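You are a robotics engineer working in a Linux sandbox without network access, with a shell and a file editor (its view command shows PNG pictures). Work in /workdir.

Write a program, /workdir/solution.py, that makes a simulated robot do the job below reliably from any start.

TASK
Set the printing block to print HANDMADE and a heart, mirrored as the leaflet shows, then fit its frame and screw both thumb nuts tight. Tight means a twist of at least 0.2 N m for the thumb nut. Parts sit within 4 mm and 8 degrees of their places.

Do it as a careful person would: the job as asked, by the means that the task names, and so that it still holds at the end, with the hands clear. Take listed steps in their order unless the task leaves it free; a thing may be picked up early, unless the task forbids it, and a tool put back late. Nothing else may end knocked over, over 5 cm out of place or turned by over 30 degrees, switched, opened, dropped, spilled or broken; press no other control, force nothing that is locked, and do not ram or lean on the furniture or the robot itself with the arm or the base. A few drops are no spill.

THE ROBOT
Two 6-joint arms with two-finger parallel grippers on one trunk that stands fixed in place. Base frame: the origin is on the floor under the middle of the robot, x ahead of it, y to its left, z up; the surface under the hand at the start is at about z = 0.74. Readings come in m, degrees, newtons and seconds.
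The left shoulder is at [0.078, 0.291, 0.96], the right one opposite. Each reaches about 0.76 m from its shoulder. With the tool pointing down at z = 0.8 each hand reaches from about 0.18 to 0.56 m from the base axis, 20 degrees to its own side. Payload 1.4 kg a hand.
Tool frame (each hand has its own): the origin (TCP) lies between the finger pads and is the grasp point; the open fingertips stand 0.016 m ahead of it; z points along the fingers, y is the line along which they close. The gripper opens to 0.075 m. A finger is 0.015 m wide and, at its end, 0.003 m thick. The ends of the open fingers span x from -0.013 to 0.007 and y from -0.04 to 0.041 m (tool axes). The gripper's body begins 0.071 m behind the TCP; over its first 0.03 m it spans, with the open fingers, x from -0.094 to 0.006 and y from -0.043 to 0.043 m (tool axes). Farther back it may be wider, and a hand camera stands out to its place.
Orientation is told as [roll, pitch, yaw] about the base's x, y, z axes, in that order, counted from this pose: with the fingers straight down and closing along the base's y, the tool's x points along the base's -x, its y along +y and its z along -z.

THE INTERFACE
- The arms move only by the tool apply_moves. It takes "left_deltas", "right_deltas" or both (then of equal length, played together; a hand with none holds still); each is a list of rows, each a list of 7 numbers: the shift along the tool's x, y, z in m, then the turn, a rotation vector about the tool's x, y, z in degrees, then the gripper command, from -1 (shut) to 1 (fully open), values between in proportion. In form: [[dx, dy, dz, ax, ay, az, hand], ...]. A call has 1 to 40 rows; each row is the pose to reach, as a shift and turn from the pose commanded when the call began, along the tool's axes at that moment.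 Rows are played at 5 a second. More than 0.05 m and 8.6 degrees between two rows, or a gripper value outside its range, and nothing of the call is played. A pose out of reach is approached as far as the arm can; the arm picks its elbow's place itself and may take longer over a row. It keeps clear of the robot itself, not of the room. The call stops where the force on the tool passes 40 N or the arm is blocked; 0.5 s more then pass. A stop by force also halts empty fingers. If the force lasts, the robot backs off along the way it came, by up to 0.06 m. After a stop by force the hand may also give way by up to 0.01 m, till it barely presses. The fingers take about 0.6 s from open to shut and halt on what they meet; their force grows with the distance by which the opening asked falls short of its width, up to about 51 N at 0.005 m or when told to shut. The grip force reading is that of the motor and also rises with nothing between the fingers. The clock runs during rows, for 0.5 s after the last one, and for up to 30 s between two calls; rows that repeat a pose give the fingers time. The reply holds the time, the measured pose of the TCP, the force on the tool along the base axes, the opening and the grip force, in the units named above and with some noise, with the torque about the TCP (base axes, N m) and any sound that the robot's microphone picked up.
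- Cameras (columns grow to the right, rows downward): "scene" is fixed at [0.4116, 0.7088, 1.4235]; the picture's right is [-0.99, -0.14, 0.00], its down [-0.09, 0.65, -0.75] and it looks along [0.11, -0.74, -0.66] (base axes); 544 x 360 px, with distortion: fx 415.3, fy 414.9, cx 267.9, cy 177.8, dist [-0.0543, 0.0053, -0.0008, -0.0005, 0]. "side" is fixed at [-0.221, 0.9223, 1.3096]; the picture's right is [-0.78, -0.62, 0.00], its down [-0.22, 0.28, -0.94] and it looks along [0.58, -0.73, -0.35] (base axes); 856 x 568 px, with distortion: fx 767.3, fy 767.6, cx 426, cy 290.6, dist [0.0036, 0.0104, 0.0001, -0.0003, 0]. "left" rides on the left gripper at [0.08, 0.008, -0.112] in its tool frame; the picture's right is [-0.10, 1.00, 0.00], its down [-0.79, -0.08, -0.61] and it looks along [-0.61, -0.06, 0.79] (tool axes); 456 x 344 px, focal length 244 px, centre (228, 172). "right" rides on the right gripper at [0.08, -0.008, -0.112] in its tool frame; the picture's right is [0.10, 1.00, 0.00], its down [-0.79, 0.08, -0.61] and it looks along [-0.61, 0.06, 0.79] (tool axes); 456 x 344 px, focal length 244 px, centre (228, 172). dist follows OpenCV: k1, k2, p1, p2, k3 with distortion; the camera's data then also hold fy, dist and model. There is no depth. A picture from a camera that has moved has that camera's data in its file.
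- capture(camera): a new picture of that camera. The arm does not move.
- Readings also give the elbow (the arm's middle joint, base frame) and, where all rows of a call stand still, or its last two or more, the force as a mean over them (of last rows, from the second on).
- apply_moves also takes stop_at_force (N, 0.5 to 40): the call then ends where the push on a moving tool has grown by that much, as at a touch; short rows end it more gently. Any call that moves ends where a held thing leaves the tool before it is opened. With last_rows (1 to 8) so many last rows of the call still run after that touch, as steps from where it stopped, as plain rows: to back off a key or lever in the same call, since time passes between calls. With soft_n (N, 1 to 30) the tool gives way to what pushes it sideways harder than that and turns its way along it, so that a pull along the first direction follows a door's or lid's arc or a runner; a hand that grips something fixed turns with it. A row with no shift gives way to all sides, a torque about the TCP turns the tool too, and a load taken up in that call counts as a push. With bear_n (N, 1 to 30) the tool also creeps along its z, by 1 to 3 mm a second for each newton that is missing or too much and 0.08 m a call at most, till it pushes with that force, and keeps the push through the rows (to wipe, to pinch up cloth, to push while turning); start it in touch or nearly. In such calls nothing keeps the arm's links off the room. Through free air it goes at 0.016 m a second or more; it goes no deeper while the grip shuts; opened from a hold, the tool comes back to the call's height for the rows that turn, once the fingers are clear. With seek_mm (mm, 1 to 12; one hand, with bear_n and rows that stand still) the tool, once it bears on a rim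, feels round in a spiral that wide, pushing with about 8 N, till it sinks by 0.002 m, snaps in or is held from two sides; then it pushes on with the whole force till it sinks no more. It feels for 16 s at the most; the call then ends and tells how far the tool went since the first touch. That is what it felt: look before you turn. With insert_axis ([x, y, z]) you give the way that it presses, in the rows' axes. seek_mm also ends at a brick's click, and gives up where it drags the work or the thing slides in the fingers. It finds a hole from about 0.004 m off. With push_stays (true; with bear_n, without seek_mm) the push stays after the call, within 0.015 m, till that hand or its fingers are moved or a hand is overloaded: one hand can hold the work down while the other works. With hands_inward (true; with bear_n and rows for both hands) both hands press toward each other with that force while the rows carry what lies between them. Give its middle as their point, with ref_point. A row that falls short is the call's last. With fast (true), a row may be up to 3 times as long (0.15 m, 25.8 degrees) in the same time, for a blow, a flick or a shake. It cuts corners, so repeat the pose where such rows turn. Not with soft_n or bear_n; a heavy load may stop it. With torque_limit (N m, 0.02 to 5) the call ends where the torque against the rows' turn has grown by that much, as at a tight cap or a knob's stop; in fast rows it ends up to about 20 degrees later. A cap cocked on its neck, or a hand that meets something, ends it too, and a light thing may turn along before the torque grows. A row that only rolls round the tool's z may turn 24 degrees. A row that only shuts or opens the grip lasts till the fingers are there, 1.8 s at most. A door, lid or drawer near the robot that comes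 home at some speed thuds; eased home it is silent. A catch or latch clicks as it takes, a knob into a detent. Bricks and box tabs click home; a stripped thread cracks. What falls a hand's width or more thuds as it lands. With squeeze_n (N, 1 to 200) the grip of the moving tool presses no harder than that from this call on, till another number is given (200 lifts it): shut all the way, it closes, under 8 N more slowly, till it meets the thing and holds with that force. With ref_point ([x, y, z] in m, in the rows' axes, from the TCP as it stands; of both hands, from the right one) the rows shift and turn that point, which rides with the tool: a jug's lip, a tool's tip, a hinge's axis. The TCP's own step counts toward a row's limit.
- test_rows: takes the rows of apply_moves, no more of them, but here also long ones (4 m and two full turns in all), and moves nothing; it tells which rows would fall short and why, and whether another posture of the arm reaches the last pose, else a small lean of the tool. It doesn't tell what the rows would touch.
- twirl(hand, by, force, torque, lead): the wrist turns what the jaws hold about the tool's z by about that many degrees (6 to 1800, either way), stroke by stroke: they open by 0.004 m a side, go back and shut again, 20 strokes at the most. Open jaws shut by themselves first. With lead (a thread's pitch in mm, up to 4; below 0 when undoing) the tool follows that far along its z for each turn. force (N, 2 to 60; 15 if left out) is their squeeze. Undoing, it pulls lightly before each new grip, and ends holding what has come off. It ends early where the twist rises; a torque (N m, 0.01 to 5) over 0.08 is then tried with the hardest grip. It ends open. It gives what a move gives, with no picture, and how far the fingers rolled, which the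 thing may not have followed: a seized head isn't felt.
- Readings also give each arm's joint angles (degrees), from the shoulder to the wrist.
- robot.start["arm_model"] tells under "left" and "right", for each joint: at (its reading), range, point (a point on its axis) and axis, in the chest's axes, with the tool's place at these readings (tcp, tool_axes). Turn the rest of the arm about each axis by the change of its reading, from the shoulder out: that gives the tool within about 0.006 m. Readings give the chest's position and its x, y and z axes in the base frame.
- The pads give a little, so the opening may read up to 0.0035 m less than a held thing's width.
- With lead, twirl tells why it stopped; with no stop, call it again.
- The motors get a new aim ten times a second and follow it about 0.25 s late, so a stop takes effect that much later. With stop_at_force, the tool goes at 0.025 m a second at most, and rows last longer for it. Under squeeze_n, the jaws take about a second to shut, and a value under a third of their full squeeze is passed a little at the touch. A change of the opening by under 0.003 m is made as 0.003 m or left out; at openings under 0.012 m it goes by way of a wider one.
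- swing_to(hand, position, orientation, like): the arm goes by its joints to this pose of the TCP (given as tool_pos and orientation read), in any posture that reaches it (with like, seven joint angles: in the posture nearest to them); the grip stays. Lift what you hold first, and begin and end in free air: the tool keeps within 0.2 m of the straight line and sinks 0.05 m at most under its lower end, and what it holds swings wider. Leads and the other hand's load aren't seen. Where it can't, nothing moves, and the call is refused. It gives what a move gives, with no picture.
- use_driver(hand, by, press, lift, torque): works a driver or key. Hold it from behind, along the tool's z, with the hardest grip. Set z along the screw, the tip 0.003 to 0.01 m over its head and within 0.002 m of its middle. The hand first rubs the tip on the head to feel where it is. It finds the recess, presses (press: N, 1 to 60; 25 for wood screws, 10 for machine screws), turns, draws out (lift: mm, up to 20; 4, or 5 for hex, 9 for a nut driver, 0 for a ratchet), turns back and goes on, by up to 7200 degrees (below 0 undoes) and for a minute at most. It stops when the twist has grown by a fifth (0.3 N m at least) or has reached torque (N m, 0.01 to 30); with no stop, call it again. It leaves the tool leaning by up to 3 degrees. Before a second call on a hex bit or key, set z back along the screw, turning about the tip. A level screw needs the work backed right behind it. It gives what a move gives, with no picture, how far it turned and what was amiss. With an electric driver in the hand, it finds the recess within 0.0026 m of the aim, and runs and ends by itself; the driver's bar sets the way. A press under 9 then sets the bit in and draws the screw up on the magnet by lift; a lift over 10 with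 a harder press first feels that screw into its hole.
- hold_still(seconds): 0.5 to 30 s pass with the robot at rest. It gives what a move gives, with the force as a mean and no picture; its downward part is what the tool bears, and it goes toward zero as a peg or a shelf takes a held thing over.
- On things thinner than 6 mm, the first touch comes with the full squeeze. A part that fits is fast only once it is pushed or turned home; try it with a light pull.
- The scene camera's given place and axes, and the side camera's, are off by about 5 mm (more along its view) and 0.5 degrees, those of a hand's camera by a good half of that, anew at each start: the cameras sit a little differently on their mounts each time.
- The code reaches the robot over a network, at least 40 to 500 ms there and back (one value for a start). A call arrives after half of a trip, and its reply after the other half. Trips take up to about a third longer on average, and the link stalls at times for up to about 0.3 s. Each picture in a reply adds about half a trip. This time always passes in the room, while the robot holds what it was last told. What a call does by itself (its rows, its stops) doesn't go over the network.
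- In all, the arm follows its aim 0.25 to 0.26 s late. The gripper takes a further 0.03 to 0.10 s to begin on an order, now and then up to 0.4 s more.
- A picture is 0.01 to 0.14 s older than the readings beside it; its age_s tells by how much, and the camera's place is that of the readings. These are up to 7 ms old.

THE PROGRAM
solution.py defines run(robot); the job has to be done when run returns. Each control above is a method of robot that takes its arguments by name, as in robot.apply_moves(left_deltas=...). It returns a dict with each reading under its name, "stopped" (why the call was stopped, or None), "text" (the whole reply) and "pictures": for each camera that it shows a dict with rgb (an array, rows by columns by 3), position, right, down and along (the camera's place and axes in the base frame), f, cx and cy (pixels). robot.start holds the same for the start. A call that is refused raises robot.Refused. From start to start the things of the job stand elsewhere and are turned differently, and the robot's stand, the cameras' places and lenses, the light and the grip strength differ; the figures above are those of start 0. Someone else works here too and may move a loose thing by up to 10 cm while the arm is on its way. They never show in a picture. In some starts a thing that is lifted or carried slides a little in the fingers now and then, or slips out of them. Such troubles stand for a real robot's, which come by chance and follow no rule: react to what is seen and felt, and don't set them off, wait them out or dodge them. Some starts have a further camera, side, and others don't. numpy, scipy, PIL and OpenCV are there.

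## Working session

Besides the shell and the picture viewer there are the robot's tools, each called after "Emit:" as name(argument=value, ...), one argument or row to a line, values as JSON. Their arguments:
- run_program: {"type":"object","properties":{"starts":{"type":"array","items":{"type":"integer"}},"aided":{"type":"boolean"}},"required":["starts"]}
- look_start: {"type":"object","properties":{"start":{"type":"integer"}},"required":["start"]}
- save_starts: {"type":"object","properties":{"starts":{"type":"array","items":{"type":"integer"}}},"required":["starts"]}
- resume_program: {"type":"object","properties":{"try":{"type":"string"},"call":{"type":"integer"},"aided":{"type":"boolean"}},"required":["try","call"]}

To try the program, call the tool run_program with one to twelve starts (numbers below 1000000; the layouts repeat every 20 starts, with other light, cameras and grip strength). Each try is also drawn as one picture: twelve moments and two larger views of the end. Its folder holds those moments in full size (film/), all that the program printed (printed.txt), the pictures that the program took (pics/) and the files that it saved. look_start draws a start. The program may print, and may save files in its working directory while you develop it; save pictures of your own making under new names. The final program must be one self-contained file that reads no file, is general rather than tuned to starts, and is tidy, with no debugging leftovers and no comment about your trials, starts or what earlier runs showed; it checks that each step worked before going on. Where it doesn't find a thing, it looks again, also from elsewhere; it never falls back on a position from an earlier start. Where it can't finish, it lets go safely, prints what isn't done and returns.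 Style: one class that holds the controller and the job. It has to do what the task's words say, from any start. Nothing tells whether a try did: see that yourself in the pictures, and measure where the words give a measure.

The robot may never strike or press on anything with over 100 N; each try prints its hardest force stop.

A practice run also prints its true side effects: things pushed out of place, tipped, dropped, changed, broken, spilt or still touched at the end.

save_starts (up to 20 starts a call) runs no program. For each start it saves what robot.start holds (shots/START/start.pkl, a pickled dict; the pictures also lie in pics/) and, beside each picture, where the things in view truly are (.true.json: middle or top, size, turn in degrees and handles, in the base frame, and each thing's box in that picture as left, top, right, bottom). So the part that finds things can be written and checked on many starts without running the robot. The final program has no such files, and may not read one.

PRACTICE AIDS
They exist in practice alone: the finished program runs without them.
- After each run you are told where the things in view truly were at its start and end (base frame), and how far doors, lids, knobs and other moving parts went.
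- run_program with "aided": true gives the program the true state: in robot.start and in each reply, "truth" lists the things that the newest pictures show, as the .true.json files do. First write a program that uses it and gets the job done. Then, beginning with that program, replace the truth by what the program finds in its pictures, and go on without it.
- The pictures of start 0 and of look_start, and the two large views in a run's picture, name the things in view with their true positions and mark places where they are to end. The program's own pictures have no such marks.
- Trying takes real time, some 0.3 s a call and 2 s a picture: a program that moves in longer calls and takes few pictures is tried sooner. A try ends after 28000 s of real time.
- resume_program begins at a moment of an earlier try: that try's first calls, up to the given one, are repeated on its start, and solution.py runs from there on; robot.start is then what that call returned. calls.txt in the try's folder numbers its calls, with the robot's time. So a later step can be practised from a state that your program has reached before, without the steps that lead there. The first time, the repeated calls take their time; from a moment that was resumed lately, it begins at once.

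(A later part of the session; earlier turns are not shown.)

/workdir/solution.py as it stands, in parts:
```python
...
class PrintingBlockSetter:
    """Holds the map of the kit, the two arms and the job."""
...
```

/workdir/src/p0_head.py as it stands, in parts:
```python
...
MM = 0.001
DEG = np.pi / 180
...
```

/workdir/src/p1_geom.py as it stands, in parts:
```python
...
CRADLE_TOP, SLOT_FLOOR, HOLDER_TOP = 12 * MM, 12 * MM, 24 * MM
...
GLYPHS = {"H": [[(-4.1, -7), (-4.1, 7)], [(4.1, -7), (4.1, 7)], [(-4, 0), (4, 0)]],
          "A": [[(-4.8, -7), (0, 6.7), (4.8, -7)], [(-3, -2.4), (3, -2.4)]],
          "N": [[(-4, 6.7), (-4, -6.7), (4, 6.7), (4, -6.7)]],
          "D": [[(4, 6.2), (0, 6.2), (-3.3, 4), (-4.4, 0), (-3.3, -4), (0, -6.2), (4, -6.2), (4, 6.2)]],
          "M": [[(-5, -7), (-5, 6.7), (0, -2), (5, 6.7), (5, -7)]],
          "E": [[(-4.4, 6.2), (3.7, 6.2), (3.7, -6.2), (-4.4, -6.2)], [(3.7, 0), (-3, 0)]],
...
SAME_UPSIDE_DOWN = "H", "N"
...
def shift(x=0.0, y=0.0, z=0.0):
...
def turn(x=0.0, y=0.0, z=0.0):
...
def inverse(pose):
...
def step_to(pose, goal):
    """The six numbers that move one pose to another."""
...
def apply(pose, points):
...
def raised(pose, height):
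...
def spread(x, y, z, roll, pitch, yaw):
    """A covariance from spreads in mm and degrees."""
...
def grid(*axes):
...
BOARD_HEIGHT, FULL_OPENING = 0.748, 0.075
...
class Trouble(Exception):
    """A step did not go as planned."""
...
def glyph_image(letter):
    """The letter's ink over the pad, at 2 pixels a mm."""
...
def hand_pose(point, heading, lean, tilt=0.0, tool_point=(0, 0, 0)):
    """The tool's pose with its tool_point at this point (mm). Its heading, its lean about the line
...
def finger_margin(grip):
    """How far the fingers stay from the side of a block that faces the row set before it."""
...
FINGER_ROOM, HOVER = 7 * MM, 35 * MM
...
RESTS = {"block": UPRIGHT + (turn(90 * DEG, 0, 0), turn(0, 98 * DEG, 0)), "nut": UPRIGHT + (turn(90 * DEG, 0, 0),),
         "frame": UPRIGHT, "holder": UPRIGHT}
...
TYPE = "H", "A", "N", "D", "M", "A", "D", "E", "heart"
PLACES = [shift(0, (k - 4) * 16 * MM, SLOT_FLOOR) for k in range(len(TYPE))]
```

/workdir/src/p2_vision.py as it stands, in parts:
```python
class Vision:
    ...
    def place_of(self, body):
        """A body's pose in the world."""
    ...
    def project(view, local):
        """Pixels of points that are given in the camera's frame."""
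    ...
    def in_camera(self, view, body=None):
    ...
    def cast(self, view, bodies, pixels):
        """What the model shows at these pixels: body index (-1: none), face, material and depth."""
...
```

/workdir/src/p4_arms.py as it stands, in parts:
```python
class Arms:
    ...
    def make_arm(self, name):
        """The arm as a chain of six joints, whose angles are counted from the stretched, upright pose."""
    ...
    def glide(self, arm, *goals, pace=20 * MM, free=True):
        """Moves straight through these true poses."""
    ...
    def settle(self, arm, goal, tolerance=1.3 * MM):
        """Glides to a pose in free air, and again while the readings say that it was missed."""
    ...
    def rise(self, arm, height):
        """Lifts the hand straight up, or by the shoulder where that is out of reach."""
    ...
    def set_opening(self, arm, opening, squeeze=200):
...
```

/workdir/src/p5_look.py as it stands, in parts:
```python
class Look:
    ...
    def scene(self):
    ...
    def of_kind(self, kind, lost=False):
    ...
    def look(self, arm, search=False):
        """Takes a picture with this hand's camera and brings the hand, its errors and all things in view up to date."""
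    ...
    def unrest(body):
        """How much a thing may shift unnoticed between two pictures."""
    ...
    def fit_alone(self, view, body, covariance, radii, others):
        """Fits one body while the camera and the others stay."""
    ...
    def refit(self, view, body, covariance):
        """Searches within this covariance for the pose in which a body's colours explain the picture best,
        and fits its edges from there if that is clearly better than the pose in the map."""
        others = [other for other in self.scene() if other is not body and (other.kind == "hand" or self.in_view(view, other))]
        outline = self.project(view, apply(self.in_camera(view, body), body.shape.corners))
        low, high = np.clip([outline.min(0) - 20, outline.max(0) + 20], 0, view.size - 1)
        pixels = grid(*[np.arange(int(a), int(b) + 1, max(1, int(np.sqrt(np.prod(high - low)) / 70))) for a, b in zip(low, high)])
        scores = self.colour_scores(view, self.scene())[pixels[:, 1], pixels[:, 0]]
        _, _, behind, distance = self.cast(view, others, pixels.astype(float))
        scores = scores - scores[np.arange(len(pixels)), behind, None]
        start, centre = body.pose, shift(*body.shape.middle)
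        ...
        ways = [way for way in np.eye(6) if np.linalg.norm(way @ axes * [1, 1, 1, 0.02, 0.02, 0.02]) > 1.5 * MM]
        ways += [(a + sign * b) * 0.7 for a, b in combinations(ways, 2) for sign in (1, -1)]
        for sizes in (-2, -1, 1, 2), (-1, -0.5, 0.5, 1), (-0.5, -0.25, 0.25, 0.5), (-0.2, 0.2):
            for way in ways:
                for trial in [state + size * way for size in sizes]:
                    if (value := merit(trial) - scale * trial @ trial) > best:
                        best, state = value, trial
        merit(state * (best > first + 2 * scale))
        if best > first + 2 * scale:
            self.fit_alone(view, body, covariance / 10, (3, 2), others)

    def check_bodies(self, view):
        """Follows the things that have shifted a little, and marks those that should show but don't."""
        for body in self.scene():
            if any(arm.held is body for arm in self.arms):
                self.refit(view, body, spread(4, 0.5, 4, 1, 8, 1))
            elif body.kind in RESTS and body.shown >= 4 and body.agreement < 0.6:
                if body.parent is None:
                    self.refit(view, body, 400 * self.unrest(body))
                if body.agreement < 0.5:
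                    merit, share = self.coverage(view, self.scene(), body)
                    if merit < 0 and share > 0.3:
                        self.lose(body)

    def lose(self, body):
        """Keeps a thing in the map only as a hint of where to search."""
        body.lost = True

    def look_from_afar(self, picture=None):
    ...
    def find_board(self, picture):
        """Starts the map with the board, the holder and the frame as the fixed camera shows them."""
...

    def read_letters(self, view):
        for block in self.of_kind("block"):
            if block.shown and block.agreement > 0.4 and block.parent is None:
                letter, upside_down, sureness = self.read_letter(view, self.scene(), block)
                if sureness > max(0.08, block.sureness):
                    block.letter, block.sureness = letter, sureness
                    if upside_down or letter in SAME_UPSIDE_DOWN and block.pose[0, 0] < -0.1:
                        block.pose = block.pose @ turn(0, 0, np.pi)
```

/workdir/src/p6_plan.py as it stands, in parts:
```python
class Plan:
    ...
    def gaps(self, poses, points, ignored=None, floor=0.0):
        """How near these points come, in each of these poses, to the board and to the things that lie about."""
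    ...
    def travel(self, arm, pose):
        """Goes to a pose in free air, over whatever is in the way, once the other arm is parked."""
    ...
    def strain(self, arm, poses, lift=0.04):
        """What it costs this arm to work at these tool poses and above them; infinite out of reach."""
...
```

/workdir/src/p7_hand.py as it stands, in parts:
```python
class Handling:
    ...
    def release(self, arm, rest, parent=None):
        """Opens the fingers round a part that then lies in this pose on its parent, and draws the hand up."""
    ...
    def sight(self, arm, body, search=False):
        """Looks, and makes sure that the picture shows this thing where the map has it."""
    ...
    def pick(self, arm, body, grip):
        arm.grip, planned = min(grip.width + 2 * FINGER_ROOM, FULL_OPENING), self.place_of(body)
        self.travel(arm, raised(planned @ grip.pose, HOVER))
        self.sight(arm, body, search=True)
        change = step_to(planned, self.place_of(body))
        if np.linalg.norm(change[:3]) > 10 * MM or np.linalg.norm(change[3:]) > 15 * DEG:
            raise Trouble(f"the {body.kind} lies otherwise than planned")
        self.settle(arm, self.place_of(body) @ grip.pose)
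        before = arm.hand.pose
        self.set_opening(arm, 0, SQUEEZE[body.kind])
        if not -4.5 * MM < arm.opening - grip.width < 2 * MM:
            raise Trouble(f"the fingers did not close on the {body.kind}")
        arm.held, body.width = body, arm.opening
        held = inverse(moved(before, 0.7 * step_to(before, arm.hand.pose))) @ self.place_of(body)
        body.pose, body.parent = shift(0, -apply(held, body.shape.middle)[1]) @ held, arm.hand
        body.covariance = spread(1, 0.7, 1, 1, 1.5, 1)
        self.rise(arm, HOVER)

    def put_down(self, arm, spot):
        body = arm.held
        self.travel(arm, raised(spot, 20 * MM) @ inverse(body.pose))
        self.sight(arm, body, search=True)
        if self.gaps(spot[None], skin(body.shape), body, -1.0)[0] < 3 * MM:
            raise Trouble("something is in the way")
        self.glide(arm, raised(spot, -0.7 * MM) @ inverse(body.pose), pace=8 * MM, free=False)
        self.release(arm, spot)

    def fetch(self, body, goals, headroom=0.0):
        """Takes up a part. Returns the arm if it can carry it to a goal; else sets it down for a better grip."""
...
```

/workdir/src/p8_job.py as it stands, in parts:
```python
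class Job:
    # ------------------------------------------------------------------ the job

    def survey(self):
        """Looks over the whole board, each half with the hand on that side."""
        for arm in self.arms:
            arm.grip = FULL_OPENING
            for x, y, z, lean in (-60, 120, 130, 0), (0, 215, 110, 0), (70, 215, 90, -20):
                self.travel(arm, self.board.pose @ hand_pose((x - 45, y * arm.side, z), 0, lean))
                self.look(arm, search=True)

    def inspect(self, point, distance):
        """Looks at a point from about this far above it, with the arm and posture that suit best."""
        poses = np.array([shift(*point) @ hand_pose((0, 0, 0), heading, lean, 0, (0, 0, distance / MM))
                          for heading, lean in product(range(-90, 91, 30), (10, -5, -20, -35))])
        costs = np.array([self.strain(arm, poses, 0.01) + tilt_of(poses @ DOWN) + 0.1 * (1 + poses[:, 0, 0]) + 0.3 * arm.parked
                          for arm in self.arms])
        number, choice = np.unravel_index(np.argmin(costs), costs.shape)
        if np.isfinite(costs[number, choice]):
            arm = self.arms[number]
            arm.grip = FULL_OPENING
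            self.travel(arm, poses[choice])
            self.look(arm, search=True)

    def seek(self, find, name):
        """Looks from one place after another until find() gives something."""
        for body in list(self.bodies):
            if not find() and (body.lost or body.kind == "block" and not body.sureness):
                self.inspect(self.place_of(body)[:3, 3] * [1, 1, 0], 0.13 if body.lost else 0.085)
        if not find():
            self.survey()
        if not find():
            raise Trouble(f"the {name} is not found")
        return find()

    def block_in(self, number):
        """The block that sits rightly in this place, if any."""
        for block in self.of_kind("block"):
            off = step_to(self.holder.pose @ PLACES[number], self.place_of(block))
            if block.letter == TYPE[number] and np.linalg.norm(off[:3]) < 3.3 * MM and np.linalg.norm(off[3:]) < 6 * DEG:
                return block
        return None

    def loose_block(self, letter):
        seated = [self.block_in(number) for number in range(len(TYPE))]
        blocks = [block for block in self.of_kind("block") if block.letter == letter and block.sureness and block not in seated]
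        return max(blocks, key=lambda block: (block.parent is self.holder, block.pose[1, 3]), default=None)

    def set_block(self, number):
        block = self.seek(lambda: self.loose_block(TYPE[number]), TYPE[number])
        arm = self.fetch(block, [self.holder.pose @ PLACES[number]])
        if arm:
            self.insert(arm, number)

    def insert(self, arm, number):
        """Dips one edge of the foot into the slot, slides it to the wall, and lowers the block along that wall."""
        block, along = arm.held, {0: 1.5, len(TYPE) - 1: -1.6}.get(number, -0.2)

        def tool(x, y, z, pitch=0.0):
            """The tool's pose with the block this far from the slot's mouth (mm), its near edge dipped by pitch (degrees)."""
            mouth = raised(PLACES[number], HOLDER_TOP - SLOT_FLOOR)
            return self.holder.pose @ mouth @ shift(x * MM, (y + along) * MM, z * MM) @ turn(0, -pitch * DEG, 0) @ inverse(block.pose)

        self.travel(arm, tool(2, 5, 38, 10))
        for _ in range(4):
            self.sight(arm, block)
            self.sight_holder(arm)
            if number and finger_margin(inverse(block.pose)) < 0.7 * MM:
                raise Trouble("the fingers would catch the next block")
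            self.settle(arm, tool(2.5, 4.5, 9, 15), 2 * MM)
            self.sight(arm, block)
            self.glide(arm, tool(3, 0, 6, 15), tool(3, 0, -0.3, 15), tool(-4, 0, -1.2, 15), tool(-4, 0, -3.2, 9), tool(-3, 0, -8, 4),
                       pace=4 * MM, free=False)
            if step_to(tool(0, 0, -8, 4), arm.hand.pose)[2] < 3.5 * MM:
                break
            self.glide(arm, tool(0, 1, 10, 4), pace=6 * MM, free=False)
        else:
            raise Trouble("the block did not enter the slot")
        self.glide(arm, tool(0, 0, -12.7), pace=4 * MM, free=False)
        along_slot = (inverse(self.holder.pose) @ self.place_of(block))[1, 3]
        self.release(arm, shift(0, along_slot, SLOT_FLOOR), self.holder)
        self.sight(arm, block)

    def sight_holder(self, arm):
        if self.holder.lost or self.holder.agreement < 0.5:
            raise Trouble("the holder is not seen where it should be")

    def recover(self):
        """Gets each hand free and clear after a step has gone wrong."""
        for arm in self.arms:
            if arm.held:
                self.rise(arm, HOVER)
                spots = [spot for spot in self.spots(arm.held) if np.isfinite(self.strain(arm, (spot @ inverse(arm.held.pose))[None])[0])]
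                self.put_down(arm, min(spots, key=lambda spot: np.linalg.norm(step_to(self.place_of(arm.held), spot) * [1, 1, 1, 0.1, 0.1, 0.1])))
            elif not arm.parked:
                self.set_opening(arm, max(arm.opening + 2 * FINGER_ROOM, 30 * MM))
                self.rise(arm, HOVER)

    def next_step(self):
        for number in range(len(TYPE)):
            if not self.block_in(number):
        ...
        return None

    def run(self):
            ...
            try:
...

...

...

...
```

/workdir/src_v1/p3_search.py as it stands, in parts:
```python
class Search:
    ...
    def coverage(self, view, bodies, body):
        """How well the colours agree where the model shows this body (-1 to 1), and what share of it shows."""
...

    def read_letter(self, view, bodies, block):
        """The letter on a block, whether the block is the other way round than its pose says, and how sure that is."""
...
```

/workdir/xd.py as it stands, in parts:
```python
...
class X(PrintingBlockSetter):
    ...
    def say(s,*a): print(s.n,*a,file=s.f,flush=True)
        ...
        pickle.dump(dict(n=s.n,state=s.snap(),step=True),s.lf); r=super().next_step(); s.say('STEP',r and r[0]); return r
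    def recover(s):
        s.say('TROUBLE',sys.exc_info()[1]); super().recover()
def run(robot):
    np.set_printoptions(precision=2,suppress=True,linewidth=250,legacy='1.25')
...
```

```bash
cd /workdir && python3 - <<'E'
p='src/p5_look.py'; s=open(p).read()
s=s.replace('''        """Searches within this covariance for the pose in which a body's colours explain the picture best,
        and fits its edges from there if that is clearly better than the pose in the map."""''','''        """Searches within this covariance for the pose in which a body's colours explain the picture best,
        and fits its edges from there."""''')
s=s.replace('''        if best > first + 2 * scale:
            self.fit_alone(view, body, covariance / 10, (3, 2), others)
''','''        self.fit_alone(view, body, covariance, (3, 2, 2), others)
''')
old=s[s.index("    def check_bodies(self, view):"):s.index("    def lose(self, body):")]
new='''    def check_bodies(self, view):
        """Follows the things that have shifted a little, and marks those that should show but don't."""
        for body in self.scene():
            if any(arm.held is body for arm in self.arms):
                self.refit(view, body, spread(4, 0.5, 4, 1, 8, 1))
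            elif body.kind in RESTS and body.shown >= 4 and body.agreement < 0.6:
                before = dict(vars(body))
                if body.parent is None:
                    self.refit(view, body, 400 * self.unrest(body))
                if body.agreement < max(0.55, before["agreement"] + 0.15) or body.shown < 0.6 * before["shown"]:
                    vars(body).update(before)
                if body.agreement < 0.5:
                    merit, share = self.coverage(view, self.scene(), body)
                    if merit < 0 and share > 0.3:
                        self.lose(body)

'''
s=s.replace(old,new)
old=s[s.index("    def read_letters(self, view):"):]
new='''    def read_letters(self, view):
        """Names the loose blocks, and measures by their letters where the blocks in the slot stand."""
        for block in self.of_kind("block"):
            if block.parent is self.holder:
                merits = self.match_letters(view, block, [block.letter], 5)
                block.seen_off = next((offset for merit, _, upside_down, offset in merits if merit > 0.6 and not upside_down), None)
            elif block.shown and block.agreement > 0.4 and block.parent is None:
                merits = self.match_letters(view, block, GLYPHS, 1.5)
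                if merits and merits[0][0] > 0.55 and merits[0][0] - merits[1][0] > max(0.08, block.sureness):
                    (_, block.letter, upside_down, _), block.sureness = merits[0], merits[0][0] - merits[1][0]
                    if upside_down or block.letter in SAME_UPSIDE_DOWN and block.pose[0, 0] < -0.1:
                        block.pose = block.pose @ turn(0, 0, np.pi)

'''
s=s.replace(old,new)
open(p,'w').write(s)

p='src/p3_search.py'; s=open(p).read()
old=s[s.index("    def read_letter(self"):]
new='''    def match_letters(self, view, block, letters, reach):
        """How well each letter matches a block's top within reach mm, best first:
        the merit, the letter, whether it is upside down, and its offset in the block's x and y."""
        pose = self.in_camera(view, block)
        eye = inverse(pose)[:3, 3] - [0, 0, 35 * MM]
        margin = round(2 * reach)
        right, up = grid((np.arange(-margin, 28 + margin) - 13.5) / 2, (15.5 - np.arange(-margin, 32 + margin)) / 2).T
        pixels = self.project(view, apply(pose, np.c_[up, -right, np.full(len(up), 35.0)] * MM)).reshape(32 + 2 * margin, -1, 2)
        probes = pixels[margin + 1:-margin:7, margin + 1:-margin:6]
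        if (eye[2] < 0.45 * np.linalg.norm(eye) or view.f * eye[2] / (eye @ eye) < 0.55 / MM or pixels.min() < 0 or np.any(pixels > view.size - 1)
                or np.any(self.cast(view, [block] + [b for b in self.scene() if b is not block], probes)[0] != 0)):
            return []
        ink, merits = -cv2.remap(view.rgb[..., 1].copy(), pixels.astype(np.float32), None, cv2.INTER_CUBIC), []
        for letter in letters:
            for way in (1,) if letter in SAME_UPSIDE_DOWN else (1, -1):
                _, merit, _, spot = cv2.minMaxLoc(cv2.matchTemplate(ink, glyph_image(letter)[::way, ::way].copy(), cv2.TM_CCOEFF_NORMED))
                merits.append((merit, letter, way < 0, (margin - np.array(spot[::-1])) / 2 * MM))
        return sorted(merits, key=lambda entry: -entry[0])

'''
s=s.replace(old,new)
open(p,'w').write(s)

p='src/p7_hand.py'; s=open(p).read()
s=s.replace('''        self.sight(arm, body, search=True)
        if self.gaps(spot[None]''','''        self.look(arm, search=True)
        if self.gaps(spot[None]''')
s=s.replace('''        self.release(arm, spot)
''','''        self.release(arm, spot)
        self.look(arm)
''')
open(p,'w').write(s)

open('src/p8_job.py','w').write('''class Job:
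    # ------------------------------------------------------------------ searching

    def survey(self):
        """Looks over the whole board, each half with the hand on that side."""
        for arm in self.arms:
            arm.grip = FULL_OPENING
            for x, y, z, lean in (-60, 120, 130, 0), (0, 215, 110, 0), (70, 215, 90, -20):
                self.travel(arm, self.board.pose @ hand_pose((x - 45, y * arm.side, z), 0, lean))
                self.look(arm, search=True)

    def inspect(self, point, distance, headings=range(-90, 91, 30), leans=(25, 10, -5, -20)):
        """Points a hand's camera at a point from this far, with the arm and posture that suit best."""
        poses = np.array([shift(*point) @ hand_pose((0, 0, 0), heading, lean) @ shift(*-apply(self.arms[0].mount, (0, 0, distance)) * [1, 0, 1])
                          for heading, lean in product(headings, leans)])
        steepness = poses[:, 2, :3] @ self.arms[0].mount[:3, 2]
        costs = np.array([self.strain(arm, poses, 0.01) + 2 * steepness + 0.1 * poses[:, 0, 0] + 0.3 * arm.parked for arm in self.arms])
        number, choice = np.unravel_index(np.argmin(costs), costs.shape)
        if np.isfinite(costs[number, choice]):
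            arm = self.arms[number]
            arm.grip = FULL_OPENING
            self.travel(arm, poses[choice])
            self.look(arm, search=True)

    def seek(self, find, name):
        """Looks from one place after another until find() gives something."""
        for body in list(self.bodies):
            if not find() and (body.lost or body.kind == "block" and not body.sureness):
                self.inspect(self.place_of(body)[:3, 3] * [1, 1, 0] + [0, 0, 30 * MM], 0.25 if body.lost else 0.2)
        if not find():
            self.survey()
        if not find():
            raise Trouble(f"the {name} is not found")
        return find()

    def sight_holder(self):
        if self.holder.lost or self.holder.agreement < 0.5:
            raise Trouble("the holder is not seen where it should be")

    # ------------------------------------------------------------------ the type

    def block_in(self, number):
        """The right block, if it stands in the slot at about this place."""
        return next((block for block in self.of_kind("block") if block.parent is self.holder and block.letter == TYPE[number]
                     and abs(block.pose[1, 3] - PLACES[number][1, 3]) < 8 * MM), None)

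    def loose_block(self, letter):
        seated = [self.block_in(number) for number in range(len(TYPE))]
        blocks = [block for block in self.of_kind("block") if block.letter == letter and block.sureness and block not in seated]
        return max(blocks, key=lambda block: (block.parent is self.holder, block.pose[1, 3]), default=None)

    def set_block(self, number):
        block = self.seek(lambda: self.loose_block(TYPE[number]), TYPE[number])
        arm = self.fetch(block, [self.holder.pose @ PLACES[number]])
        if arm:
            self.insert(arm, number)

    def insert(self, arm, number):
        """Pushes the row up from its open end, dips one edge of the foot into the slot,
        slides it to the wall, and lowers the block along that wall."""
        block, along = arm.held, {0: 1.5, len(TYPE) - 1: -1.6}.get(number, -0.4)
        before = self.block_in(number - 1) if number else None
        beside = 4.5 + max(0.0, (before.pose - PLACES[number - 1])[1, 3] / MM - 1) if before else 0.0

        def tool(x, y, z, pitch=0.0):
            """The tool's pose with the block this far from the slot's mouth (mm), its near edge dipped by pitch (degrees)."""
            mouth = raised(PLACES[number], HOLDER_TOP - SLOT_FLOOR)
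            return self.holder.pose @ mouth @ shift(x * MM, (y + along) * MM, z * MM) @ turn(0, -pitch * DEG, 0) @ inverse(block.pose)

        self.travel(arm, tool(2, beside, 38, 10))
        for _ in range(4):
            self.sight(arm, block)
            self.sight_holder()
            if number and finger_margin(inverse(block.pose)) < 0.7 * MM:
                raise Trouble("the fingers would catch the next block")
            self.settle(arm, tool(2.5, beside, 9, 15), 2 * MM)
            self.sight(arm, block)
            self.glide(arm, tool(3, 0, 6, 15), tool(3, 0, -0.3, 15), tool(-4, 0, -1.2, 15), tool(-4, 0, -3.2, 9), tool(-3, 0, -8, 4),
                       pace=4 * MM, free=False)
            if step_to(tool(0, 0, -8, 4), arm.hand.pose)[2] < 3.5 * MM:
                break
            self.glide(arm, tool(0, 1, 10, 4), pace=6 * MM, free=False)
        else:
            raise Trouble("the block did not enter the slot")
        self.glide(arm, tool(0, 0, -12.7), pace=4 * MM, free=False)
        self.release(arm, shift(0, (inverse(self.holder.pose) @ self.place_of(block))[1, 3], SLOT_FLOOR), self.holder)
        self.close_up_row(block)
        self.sight(arm, block)
        self.close_up_row(block)

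    def close_up_row(self, pusher):
        """Moves the blocks of the map's row as far as this one must have pushed them."""
        row = sorted((block for block in self.of_kind("block") if block.parent is self.holder), key=lambda block: block.pose[1, 3])
        middle = row.index(pusher)
        for side, blocks in (-1, row[middle::-1]), (1, row[middle:]):
            for inner, outer in zip(blocks, blocks[1:]):
                along = side * max(side * outer.pose[1, 3], side * inner.pose[1, 3] + BLOCK_WIDTH)
                outer.pose, outer.covariance = shift(0, along, SLOT_FLOOR), spread(0.4, 1, 0, 0, 0, 1)

    def check_row(self):
        """Reads the row from the robot's side, where a block's height and its place along the slot show apart."""
        self.inspect(apply(self.holder.pose, (0, 0, 46 * MM)), 0.2, headings=(0,), leans=(0, -10, 10))
        self.row_checked = True

    # ------------------------------------------------------------------ the frame

    def fit_frame(self):
        frame = self.seek(lambda: None if self.frame.lost else self.frame, "frame")
        frame.pose = frame.pose @ turn(0, 0, np.pi * (self.place_of(frame)[0, 0] < 0))
        arm = self.fetch(frame, [raised(self.holder.pose, HOLDER_TOP)], 14 * MM)
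        if arm:
            self.lower_frame(arm)

    def lower_frame(self, arm):
        """Dips the near rail beside the stems, brings it up to them, and tips the window down over them."""
        frame = self.frame

        def tool(x, z, pitch=0.0):
            """The tool's pose with the near rail's inner edge this far from its seat (mm), dipped by pitch (degrees)."""
            edge = shift(-9.8 * MM)
            return self.holder.pose @ shift(x * MM, 0, HOLDER_TOP + z * MM) @ edge @ turn(0, -pitch * DEG, 0) @ inverse(frame.pose @ edge)

        self.travel(arm, tool(-4, 45, 10))
        self.sight(arm, frame)
        self.settle(arm, tool(-4, 28, 22))
        self.sight(arm, frame)
        self.sight_holder()
        self.glide(arm, tool(-4, 19, 22), tool(3.5, 19, 22), tool(3.5, 18.5, 10), tool(2.5, 17.5, 3), tool(0, 17.5), pace=4 * MM, free=False)
        self.sight(arm, frame)
        self.frame_done = True

    # ------------------------------------------------------------------ the whole job

    def free_hands(self):
        """Gets each hand empty and clear after a step has gone wrong."""
        for arm in self.arms:
            if arm.held:
                self.rise(arm, HOVER)
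                spots = [spot for spot in self.spots(arm.held) if np.isfinite(self.strain(arm, (spot @ inverse(arm.held.pose))[None])[0])]
                self.put_down(arm, min(spots, key=lambda spot: np.linalg.norm(step_to(self.place_of(arm.held), spot) * [1, 1, 1, 0.1, 0.1, 0.1])))
            elif arm.hand.pose[2, 3] < 55 * MM:
                self.set_opening(arm, max(arm.opening + 2 * FINGER_ROOM, 30 * MM))
                self.rise(arm, HOVER)

    def next_step(self):
        if self.holder.lost:
            return "find the holder", lambda: self.seek(lambda: not self.holder.lost, "holder")
        for number in range(len(TYPE)):
            if not self.block_in(number):
                return f"set the {TYPE[number]} in place {number + 1}", lambda: self.set_block(number)
        if not self.row_checked:
            return "check the row", self.check_row
        if not self.frame_done:
            return "fit the frame", self.fit_frame
        return None

    def run(self):
        self.find_board(self.robot.start["pictures"]["scene"])
        self.survey()
        self.work()

    def work(self):
        troubles = 0
        while troubles < self.LIMIT and (step := self.next_step()):
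            try:
                self.free_hands()
                step[1]()
            except Trouble as trouble:
                troubles += 1
                self.report(step[0], trouble)

    def report(self, step, trouble):
        print(f"Could not {step} at this attempt: {trouble}.")

    LIMIT = 5

    def __init__(self, robot):
        self.robot, self.bodies = robot, []
        self.row_checked = self.frame_done = False
        self.arms = [self.make_arm(name) for name in ("left", "right")]


def run(robot):
    PrintingBlockSetter(robot).run()
''')
p='src/p1_geom.py'; s=open(p).read()
s=s.replace("PLACES = [shift","BLOCK_WIDTH = 15.6 * MM\nPLACES = [shift")
open(p,'w').write(s)
s=open('xd.py').read()
s=s.replace('''    def recover(s):
        s.say('TROUBLE',sys.exc_info()[1]); super().recover()
''','''    def report(s,step,t):
        s.say('TROUBLE',t); super().report(step,t)
    def check_row(s):
        super().check_row(); s.say('ROW',[(b.letter,round(b.pose[1,3]*1e3,1),None if getattr(b,'seen_off',None) is None else b.seen_off*1e3) for b in sorted(s.of_kind('block'),key=lambda b:b.pose[1,3]) if b.parent is s.holder])
''')
open('xd.py','w').write(s)
E
python3 build.py xd.py; cat fake.py | head -90
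```

```text
"""Local stand-in for the robot: python3 fake.py START [hook.py]. Ray-cast pictures, joint offsets, attach-on-grip physics."""
import sys,pickle,json,os,time,numpy as np,cv2
from scipy.spatial.transform import Rotation
S={}; exec(compile(open('/workdir/solution.py').read(),'solution.py','exec'),S); globals().update({k:v for k,v in S.items() if not k.startswith('__')})
LAY=[('H',80,-185,6),('M',10,-185,-4),('E',-60,-185,183),('D',80,-245,177),('A',10,-245,3),('K',-60,-245,0),('N',80,185,-3),('heart',10,185,180),('D',-60,185,4),('L',80,245,5),('A',10,245,2),('T',-60,245,-6)]
class Fake:
    class Refused(Exception): pass
    def __init__(s,n):
        s.start=st=pickle.load(open(f'/workdir/shots/{n}/start.pkl','rb')); s.rng=np.random.default_rng(n)
        V=s.V=object.__new__(PrintingBlockSetter); V.robot=s; s.arms={h:V.make_arm(h) for h in('left','right')}; s.calls=s.pics=0; s.t=0; s.hook=None; s.worst={}
        t=[t for t in json.load(open(f'/workdir/shots/{n}/pics/000_scene.true.json'))['things'] if t['name']=='type holder'][0]
        W=shift(*t['centre'][:2])@turn(0,0,(t['yaw']+90)*DEG); b=V.make_body
        s.B=[b('board',W@shift(.045)),b('cradle',W@shift(.135)),b('holder',W),b('frame',W@shift(.135,0,.012)),b('nut',W@shift(-.073,.044)),b('nut',W@shift(-.073,-.044))]
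        for l,x,y,a in LAY: s.B.append(b('block',W@shift(x*MM,y*MM)@turn(0,0,a*DEG))); s.B[-1].letter=l
        for a in s.arms.values():
            a.off=s.rng.normal(size=6)*np.array([.5,.8,.8,2,1,1])*DEG; a.nominal_mount=a.mount; a.mount=shift(*s.rng.normal(size=3)*2*MM)@a.mount; a.cmd=V.forward(a,a.joints)[0]; a.opening=.075; s.put(a,a.cmd)
        st['pictures']['scene']=s.capture('scene')['pictures']['scene']
    def put(s,a,pose):
        q=s.V.solve(a,pose)
        if s.V.room(a,q)<-10*DEG or q[2]<0 or np.any(np.delete(np.minimum(q-a.limits[:,0],a.limits[:,1]-q),2)<0): print('FAKE out of reach',a.name,(q/DEG).round())
        a.drag=np.clip(a.drag+(q-a.joints)/(.1*DEG),-1,1); a.joints=q; a.read=s.V.forward(a,q)[0]; a.hand.pose=s.V.forward(a,q+a.off-BACKLASH*a.drag)[0]; a.hand.shape=hand_shape(round(a.opening/MM))
    def reply(s):
        r=dict(stopped=None,text='',clock=s.t,pictures={})
        for h,a in s.arms.items():
            r[h+'_tool_pos']=list((a.read[:3,3]+[0,0,.748]).round(4)); r[h+'_orientation']=list(Rotation.from_matrix(a.read[:3,:3]@DOWN[:3,:3].T).as_euler('xyz',degrees=True).round(1))
            r[h+'_opening']=a.opening; r[h+'_grip_force']=20*(a.held is not None); r[h+'_contact_force']=r[h+'_mean force']=[0,0,0]; r[h+'_ft_torque']=[0,0,0]
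        return r
    def jaw(s,a,w):
        if a.held is not None and w>a.opening+.001:
            b=a.held; P=s.V.place_of(b); b.parent=None; a.held=None; k=np.argmax(abs(P[2,:3])); up=P[:3,k]*np.sign(P[2,k]); c=np.cross(up,[0,0,1])
            P=moved(P,np.r_[0,0,0,c/max(np.linalg.norm(c),1e-9)*np.arccos(min(1,up[2]))]); l=apply(inverse(s.B[2].pose),P[:3,3]); on=abs(l[0])<.03 and abs(l[1])<.128
            z={'block':.012 if abs(l[0])<.002 else .024,'frame':.024,'nut':.037}[b.kind] if on else 0; dz=z-apply(P,b.shape.corners)[:,2].min()
            print('FAKE release',b.kind,b.letter,'at',(l*1e3).round(1),'drop %.1f tilt %.1f'%(-dz*1e3,np.arccos(min(1,up[2]))/DEG)); b.pose=shift(0,0,dz)@P
        if a.held is None and w<a.opening:
            for b in s.B[3:]:
                P=inverse(a.hand.pose)@s.V.place_of(b); g=apply(inverse(P),grid([-.004,0,.004],np.linspace(-a.opening/2,a.opening/2,80),[3*MM,8*MM,13*MM]))
                hit=np.any([np.all(g@p.planes[:,:3].T+p.planes[:,3]<0,1) for p in b.shape.parts],0)
                if hit.sum()>20 and b.parent is None:
                    y=apply(P,g[hit])[:,1]
                    if np.ptp(y)>w:
                        if b.kind=='block':
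                            k=np.argmax(abs(P[1,:3])); ax=P[:3,k]*np.sign(P[1,k]); P=moved(P,np.r_[0,0,0,np.cross(ax,[0,1,0])]); P=shift(0,-apply(P,[0,0,.024])[1])@P
                        else: P=shift(0,-(y.max()+y.min())/2)@P
                        b.pose=P; b.parent=a.hand; a.held=b; a.opening=np.ptp(y); break
        if a.held is None: a.opening=w
    def touch(s,a):
        for who in [a.hand]+([a.held] if a.held else []):
            pts=apply(s.V.place_of(who),np.vstack([who.shape.corners,who.shape.pieces.mean(1)]))
            d={'ground':pts[:,2].min()}
            for b in s.B[1:]:
                if b is not a.held and np.linalg.norm(s.V.place_of(b)[:3,3]-a.hand.pose[:3,3])<.25:
                    g=apply(inverse(s.V.place_of(b)),pts); d[b.kind+str(b.letter)]=min((g@p.planes[:,:3].T+p.planes[:,3]).max(1).min() for p in b.shape.parts)
            for k,x in d.items():
                if x<-.0025 and s.worst.get((who.kind,k))!=s.calls: s.worst[who.kind,k]=s.calls; print('FAKE hit call',s.calls,a.name,who.kind,k,round(x*1e3,1))
    def apply_moves(s,**kw):
        s.calls+=1
        for h,a in s.arms.items():
            rows=kw.get(h+'_deltas')
            if rows:
                assert len(rows)<=40; last=np.eye(4)
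                for r in rows:
                    T=moved(np.eye(4),np.r_[r[:3],np.array(r[3:6])*DEG]); d=step_to(last,T); last=T; assert -1<=r[6]<=1
                    assert np.linalg.norm(d[:3])<=.05 and np.linalg.norm(d[3:])<=8.6*DEG,('row too long',d)
                    q0=s.V.solve(a,a.cmd@T); q=np.clip(a.joints,q0-FRICTION,q0+FRICTION); s.put(a,s.V.forward(a,q)[0]); s.jaw(a,(r[6]+1)/2*.075); s.touch(a)
                a.cmd=a.cmd@T; s.t+=len(rows)*.2+.5; s.put(a,a.read)
        if s.hook: s.hook(s)
        return s.reply()
    def hold_still(s,seconds): return s.reply()
    def capture(s,camera):
        s.pics+=1; s.calls+=s.pics>1; V=s.V; P=dict(s.start['pictures'][camera]); P.pop('dist',None)
        if camera in s.arms: a=s.arms[camera]; C=a.read@a.nominal_mount; v=V.make_view(P,a.hand,a.mount); P.update(position=(C[:3,3]+[0,0,.748]).round(4),right=C[:3,0],down=C[:3,1],along=C[:3,2])
        else: v=V.make_view(P,V.make_body('camera',V.camera_pose(P)@shift(.003,.002,.004)),np.eye(4))
        w,h=v.size; px=(grid(np.arange(w*2.),np.arange(h*2.)).reshape(h*2,w*2,2)-.5)/2; B=s.B+[a.hand for a in s.arms.values()]
        idx,face,mat,dep=V.cast(v,B,px); F=LOOKS[mat].copy(); F[...,0]+=np.where(np.isin(mat,(WALNUT,BEECH,METAL,BRASS)),((face*7)%5-2)*.13,0)
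        for n,b in enumerate(B):
            m=(idx==n)&(mat==PAD)
            if b.kind=='block' and m.any():
                l=apply(inverse(V.in_camera(v,b)),V.rays(v,px[m])*dep[m][:,None])/MM; ink=glyph_image(b.letter)[(16-l[:,0]*2).astype(int).clip(0,31),(14-l[:,1]*2).astype(int).clip(0,27)]>.5
                F[m]=np.where(ink[:,None],LOOKS[RED if b.letter=='heart' else NAVY],F[m])
        F+=[4.8,-.04,.15]; g=F[...,0]-(F[...,1]-F[...,2])/3; rgb=np.maximum(np.exp(np.stack([g+F[...,1],g,g-F[...,2]],-1))-8,0).astype(np.float32)
        P['rgb']=(cv2.GaussianBlur(cv2.resize(rgb**2.2,(w,h),interpolation=cv2.INTER_AREA),(0,0),.6)**(1/2.2)+s.rng.normal(size=(h,w,3))*1.5).clip(0,255).astype(np.uint8)
        cv2.imwrite(f'/workdir/tmp/fake/{s.pics:03d}_{camera}.png',P['rgb'][...,::-1]); return dict(pictures={camera:P},text='')
if __name__=='__main__':
    os.makedirs('/workdir/tmp/fake',exist_ok=True); os.chdir('/workdir/tmp/fake'); f=Fake(int(sys.argv[1]))
    if len(sys.argv)>2: exec(open('/workdir/'+sys.argv[2]).read())
    S['run'](f); print('FAKE end',f.calls,'calls',f.pics,'pics',round(f.t),'s')
```

Emit:
run_program(
  starts=[3,1],
  aided=true,
)

```text
start 3: the program ran to its end; ended at 705 s after 299 calls; force stops 0; side effects: none; picture: runs/013_start3/film.png
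truly, at the start (base frame, m): type holder middle [0.474, 0.006, 0.768], turned -88.0 degrees; letter h block middle [0.559, -0.176, 0.766], turned -82.0 degrees; letter a block middle [0.476, 0.252, 0.766], turned -86.0 degrees; letter n block middle [0.548, 0.194, 0.766], turned -91.0 degrees; letter d block middle [0.408, 0.19, 0.766], turned -84.0 degrees; letter m block middle [0.489, -0.178, 0.766], turned -92.0 degrees; letter a block middle [0.491, -0.238, 0.766], turned -85.0 degrees; letter d block middle [0.561, -0.236, 0.766], turned 89.0 degrees; letter e block middle [0.419, -0.18, 0.766], turned 95.0 degrees; heart block middle [0.478, 0.192, 0.766], turned 92.0 degrees; locking frame middle [0.608, 0.01, 0.763], turned -88.0 degrees; thumb nut middle [0.399, 0.048, 0.754], turned -88.0 degrees; thumb nut middle [0.402, -0.04, 0.754], turned -88.0 degrees; letter t block middle [0.407, 0.25, 0.766], turned -94.0 degrees; letter l block middle [0.546, 0.254, 0.766], turned -83.0 degrees; letter k block middle [0.421, -0.24, 0.766], turned -88.0 degrees
truly, at the end (base frame, m): type holder middle [0.472, 0.006, 0.768], turned -88.0 degrees; letter h block middle [0.475, -0.059, 0.778], turned -88.0 degrees; letter a block middle [0.474, -0.043, 0.778], turned -88.0 degrees; letter n block middle [0.474, -0.027, 0.778], turned -88.0 degrees; letter d block middle [0.473, -0.011, 0.778], turned -88.0 degrees; letter m block middle [0.473, 0.005, 0.778], turned -88.0 degrees; letter a block middle [0.472, 0.02, 0.778], turned -88.0 degrees; letter d block middle [0.471, 0.036, 0.778], turned -88.0 degrees; letter e block middle [0.471, 0.052, 0.778], turned -88.0 degrees; heart block middle [0.47, 0.069, 0.778], turned -88.0 degrees; locking frame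 middle [0.538, 0.07, 0.751], turned -89.0 degrees; thumb nut middle [0.399, 0.048, 0.754], turned -88.0 degrees; thumb nut middle [0.402, -0.04, 0.754], turned -88.0 degrees; letter k block middle [0.421, -0.24, 0.766], turned -88.0 degrees; printing project board middle [0.518, 0.008, 0.751], turned -88.0 degrees; letter t block middle [0.407, 0.25, 0.766], turned -94.0 degrees
Could not set the D in place 7 at this attempt: the fingers would catch the next block.
Could not set the D in place 7 at this attempt: the fingers would catch the next block.
Could not fit the frame at this attempt: the holder is not seen where it should be.
Could not set the H in place 1 at this attempt: the H is not found.
Could not set the H in place 1 at this attempt: the H is not found.
calls 299 pics 84 cpu 63

start 1: the program ran to its end; ended at 607 s after 278 calls; force stops 0; side effects: type frame is still touched; picture: runs/013_start1/film.png
truly, at the start (base frame, m): type holder middle [0.492, 0.023, 0.768], turned -90.0 degrees; letter h block middle [0.572, -0.161, 0.766], turned -84.0 degrees; letter a block middle [0.501, 0.268, 0.766], turned -88.0 degrees; letter n block middle [0.571, 0.209, 0.766], turned -93.0 degrees; letter d block middle [0.431, 0.208, 0.766], turned -86.0 degrees; letter m block middle [0.502, -0.162, 0.766], turned -94.0 degrees; letter a block middle [0.502, -0.222, 0.766], turned -87.0 degrees; letter d block middle [0.572, -0.221, 0.766], turned 87.0 degrees; letter e block middle [0.432, -0.162, 0.766], turned 93.0 degrees; heart block middle [0.501, 0.208, 0.766], turned 90.0 degrees; locking frame middle [0.627, 0.024, 0.763], turned -90.0 degrees; thumb nut middle [0.418, 0.067, 0.754], turned -90.0 degrees; thumb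 nut middle [0.419, -0.021, 0.754], turned -90.0 degrees; letter k block middle [0.432, -0.222, 0.766], turned -90.0 degrees; letter t block middle [0.431, 0.268, 0.766], turned -96.0 degrees; letter l block middle [0.571, 0.269, 0.766], turned -85.0 degrees
truly, at the end (base frame, m): type holder middle [0.491, 0.023, 0.768], turned -90.0 degrees; letter h block middle [0.492, -0.041, 0.778], turned -90.0 degrees; letter a block middle [0.492, -0.026, 0.778], turned -90.0 degrees; letter n block middle [0.492, -0.01, 0.778], turned -90.0 degrees; letter d block middle [0.491, 0.006, 0.778], turned -90.0 degrees; letter m block middle [0.491, 0.022, 0.778], turned -90.0 degrees; letter a block middle [0.491, 0.038, 0.778], turned -90.0 degrees; letter d block middle [0.491, 0.053, 0.778], turned -90.0 degrees; letter e block middle [0.491, 0.069, 0.778], turned -90.0 degrees; heart block middle [0.492, 0.087, 0.778], turned -90.0 degrees; locking frame middle [0.492, 0.016, 0.798], turned -90.0 degrees; thumb nut middle [0.418, 0.067, 0.754], turned -90.0 degrees; thumb nut middle [0.408, -0.027, 0.754], turned -65.0 degrees; printing project board middle [0.537, 0.023, 0.751], turned -90.0 degrees; letter t block middle [0.431, 0.268, 0.766], turned -96.0 degrees; letter l block middle [0.571, 0.268, 0.766], turned -85.0 degrees
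Could not set the A in place 2 at this attempt: the fingers would catch the next block.
Could not set the A in place 2 at this attempt: the fingers would catch the next block.
Could not set the A in place 2 at this attempt: the fingers would catch the next block.
Could not set the heart in place 9 at this attempt: the fingers would catch the next block.
calls 278 pics 71 cpu 50
```

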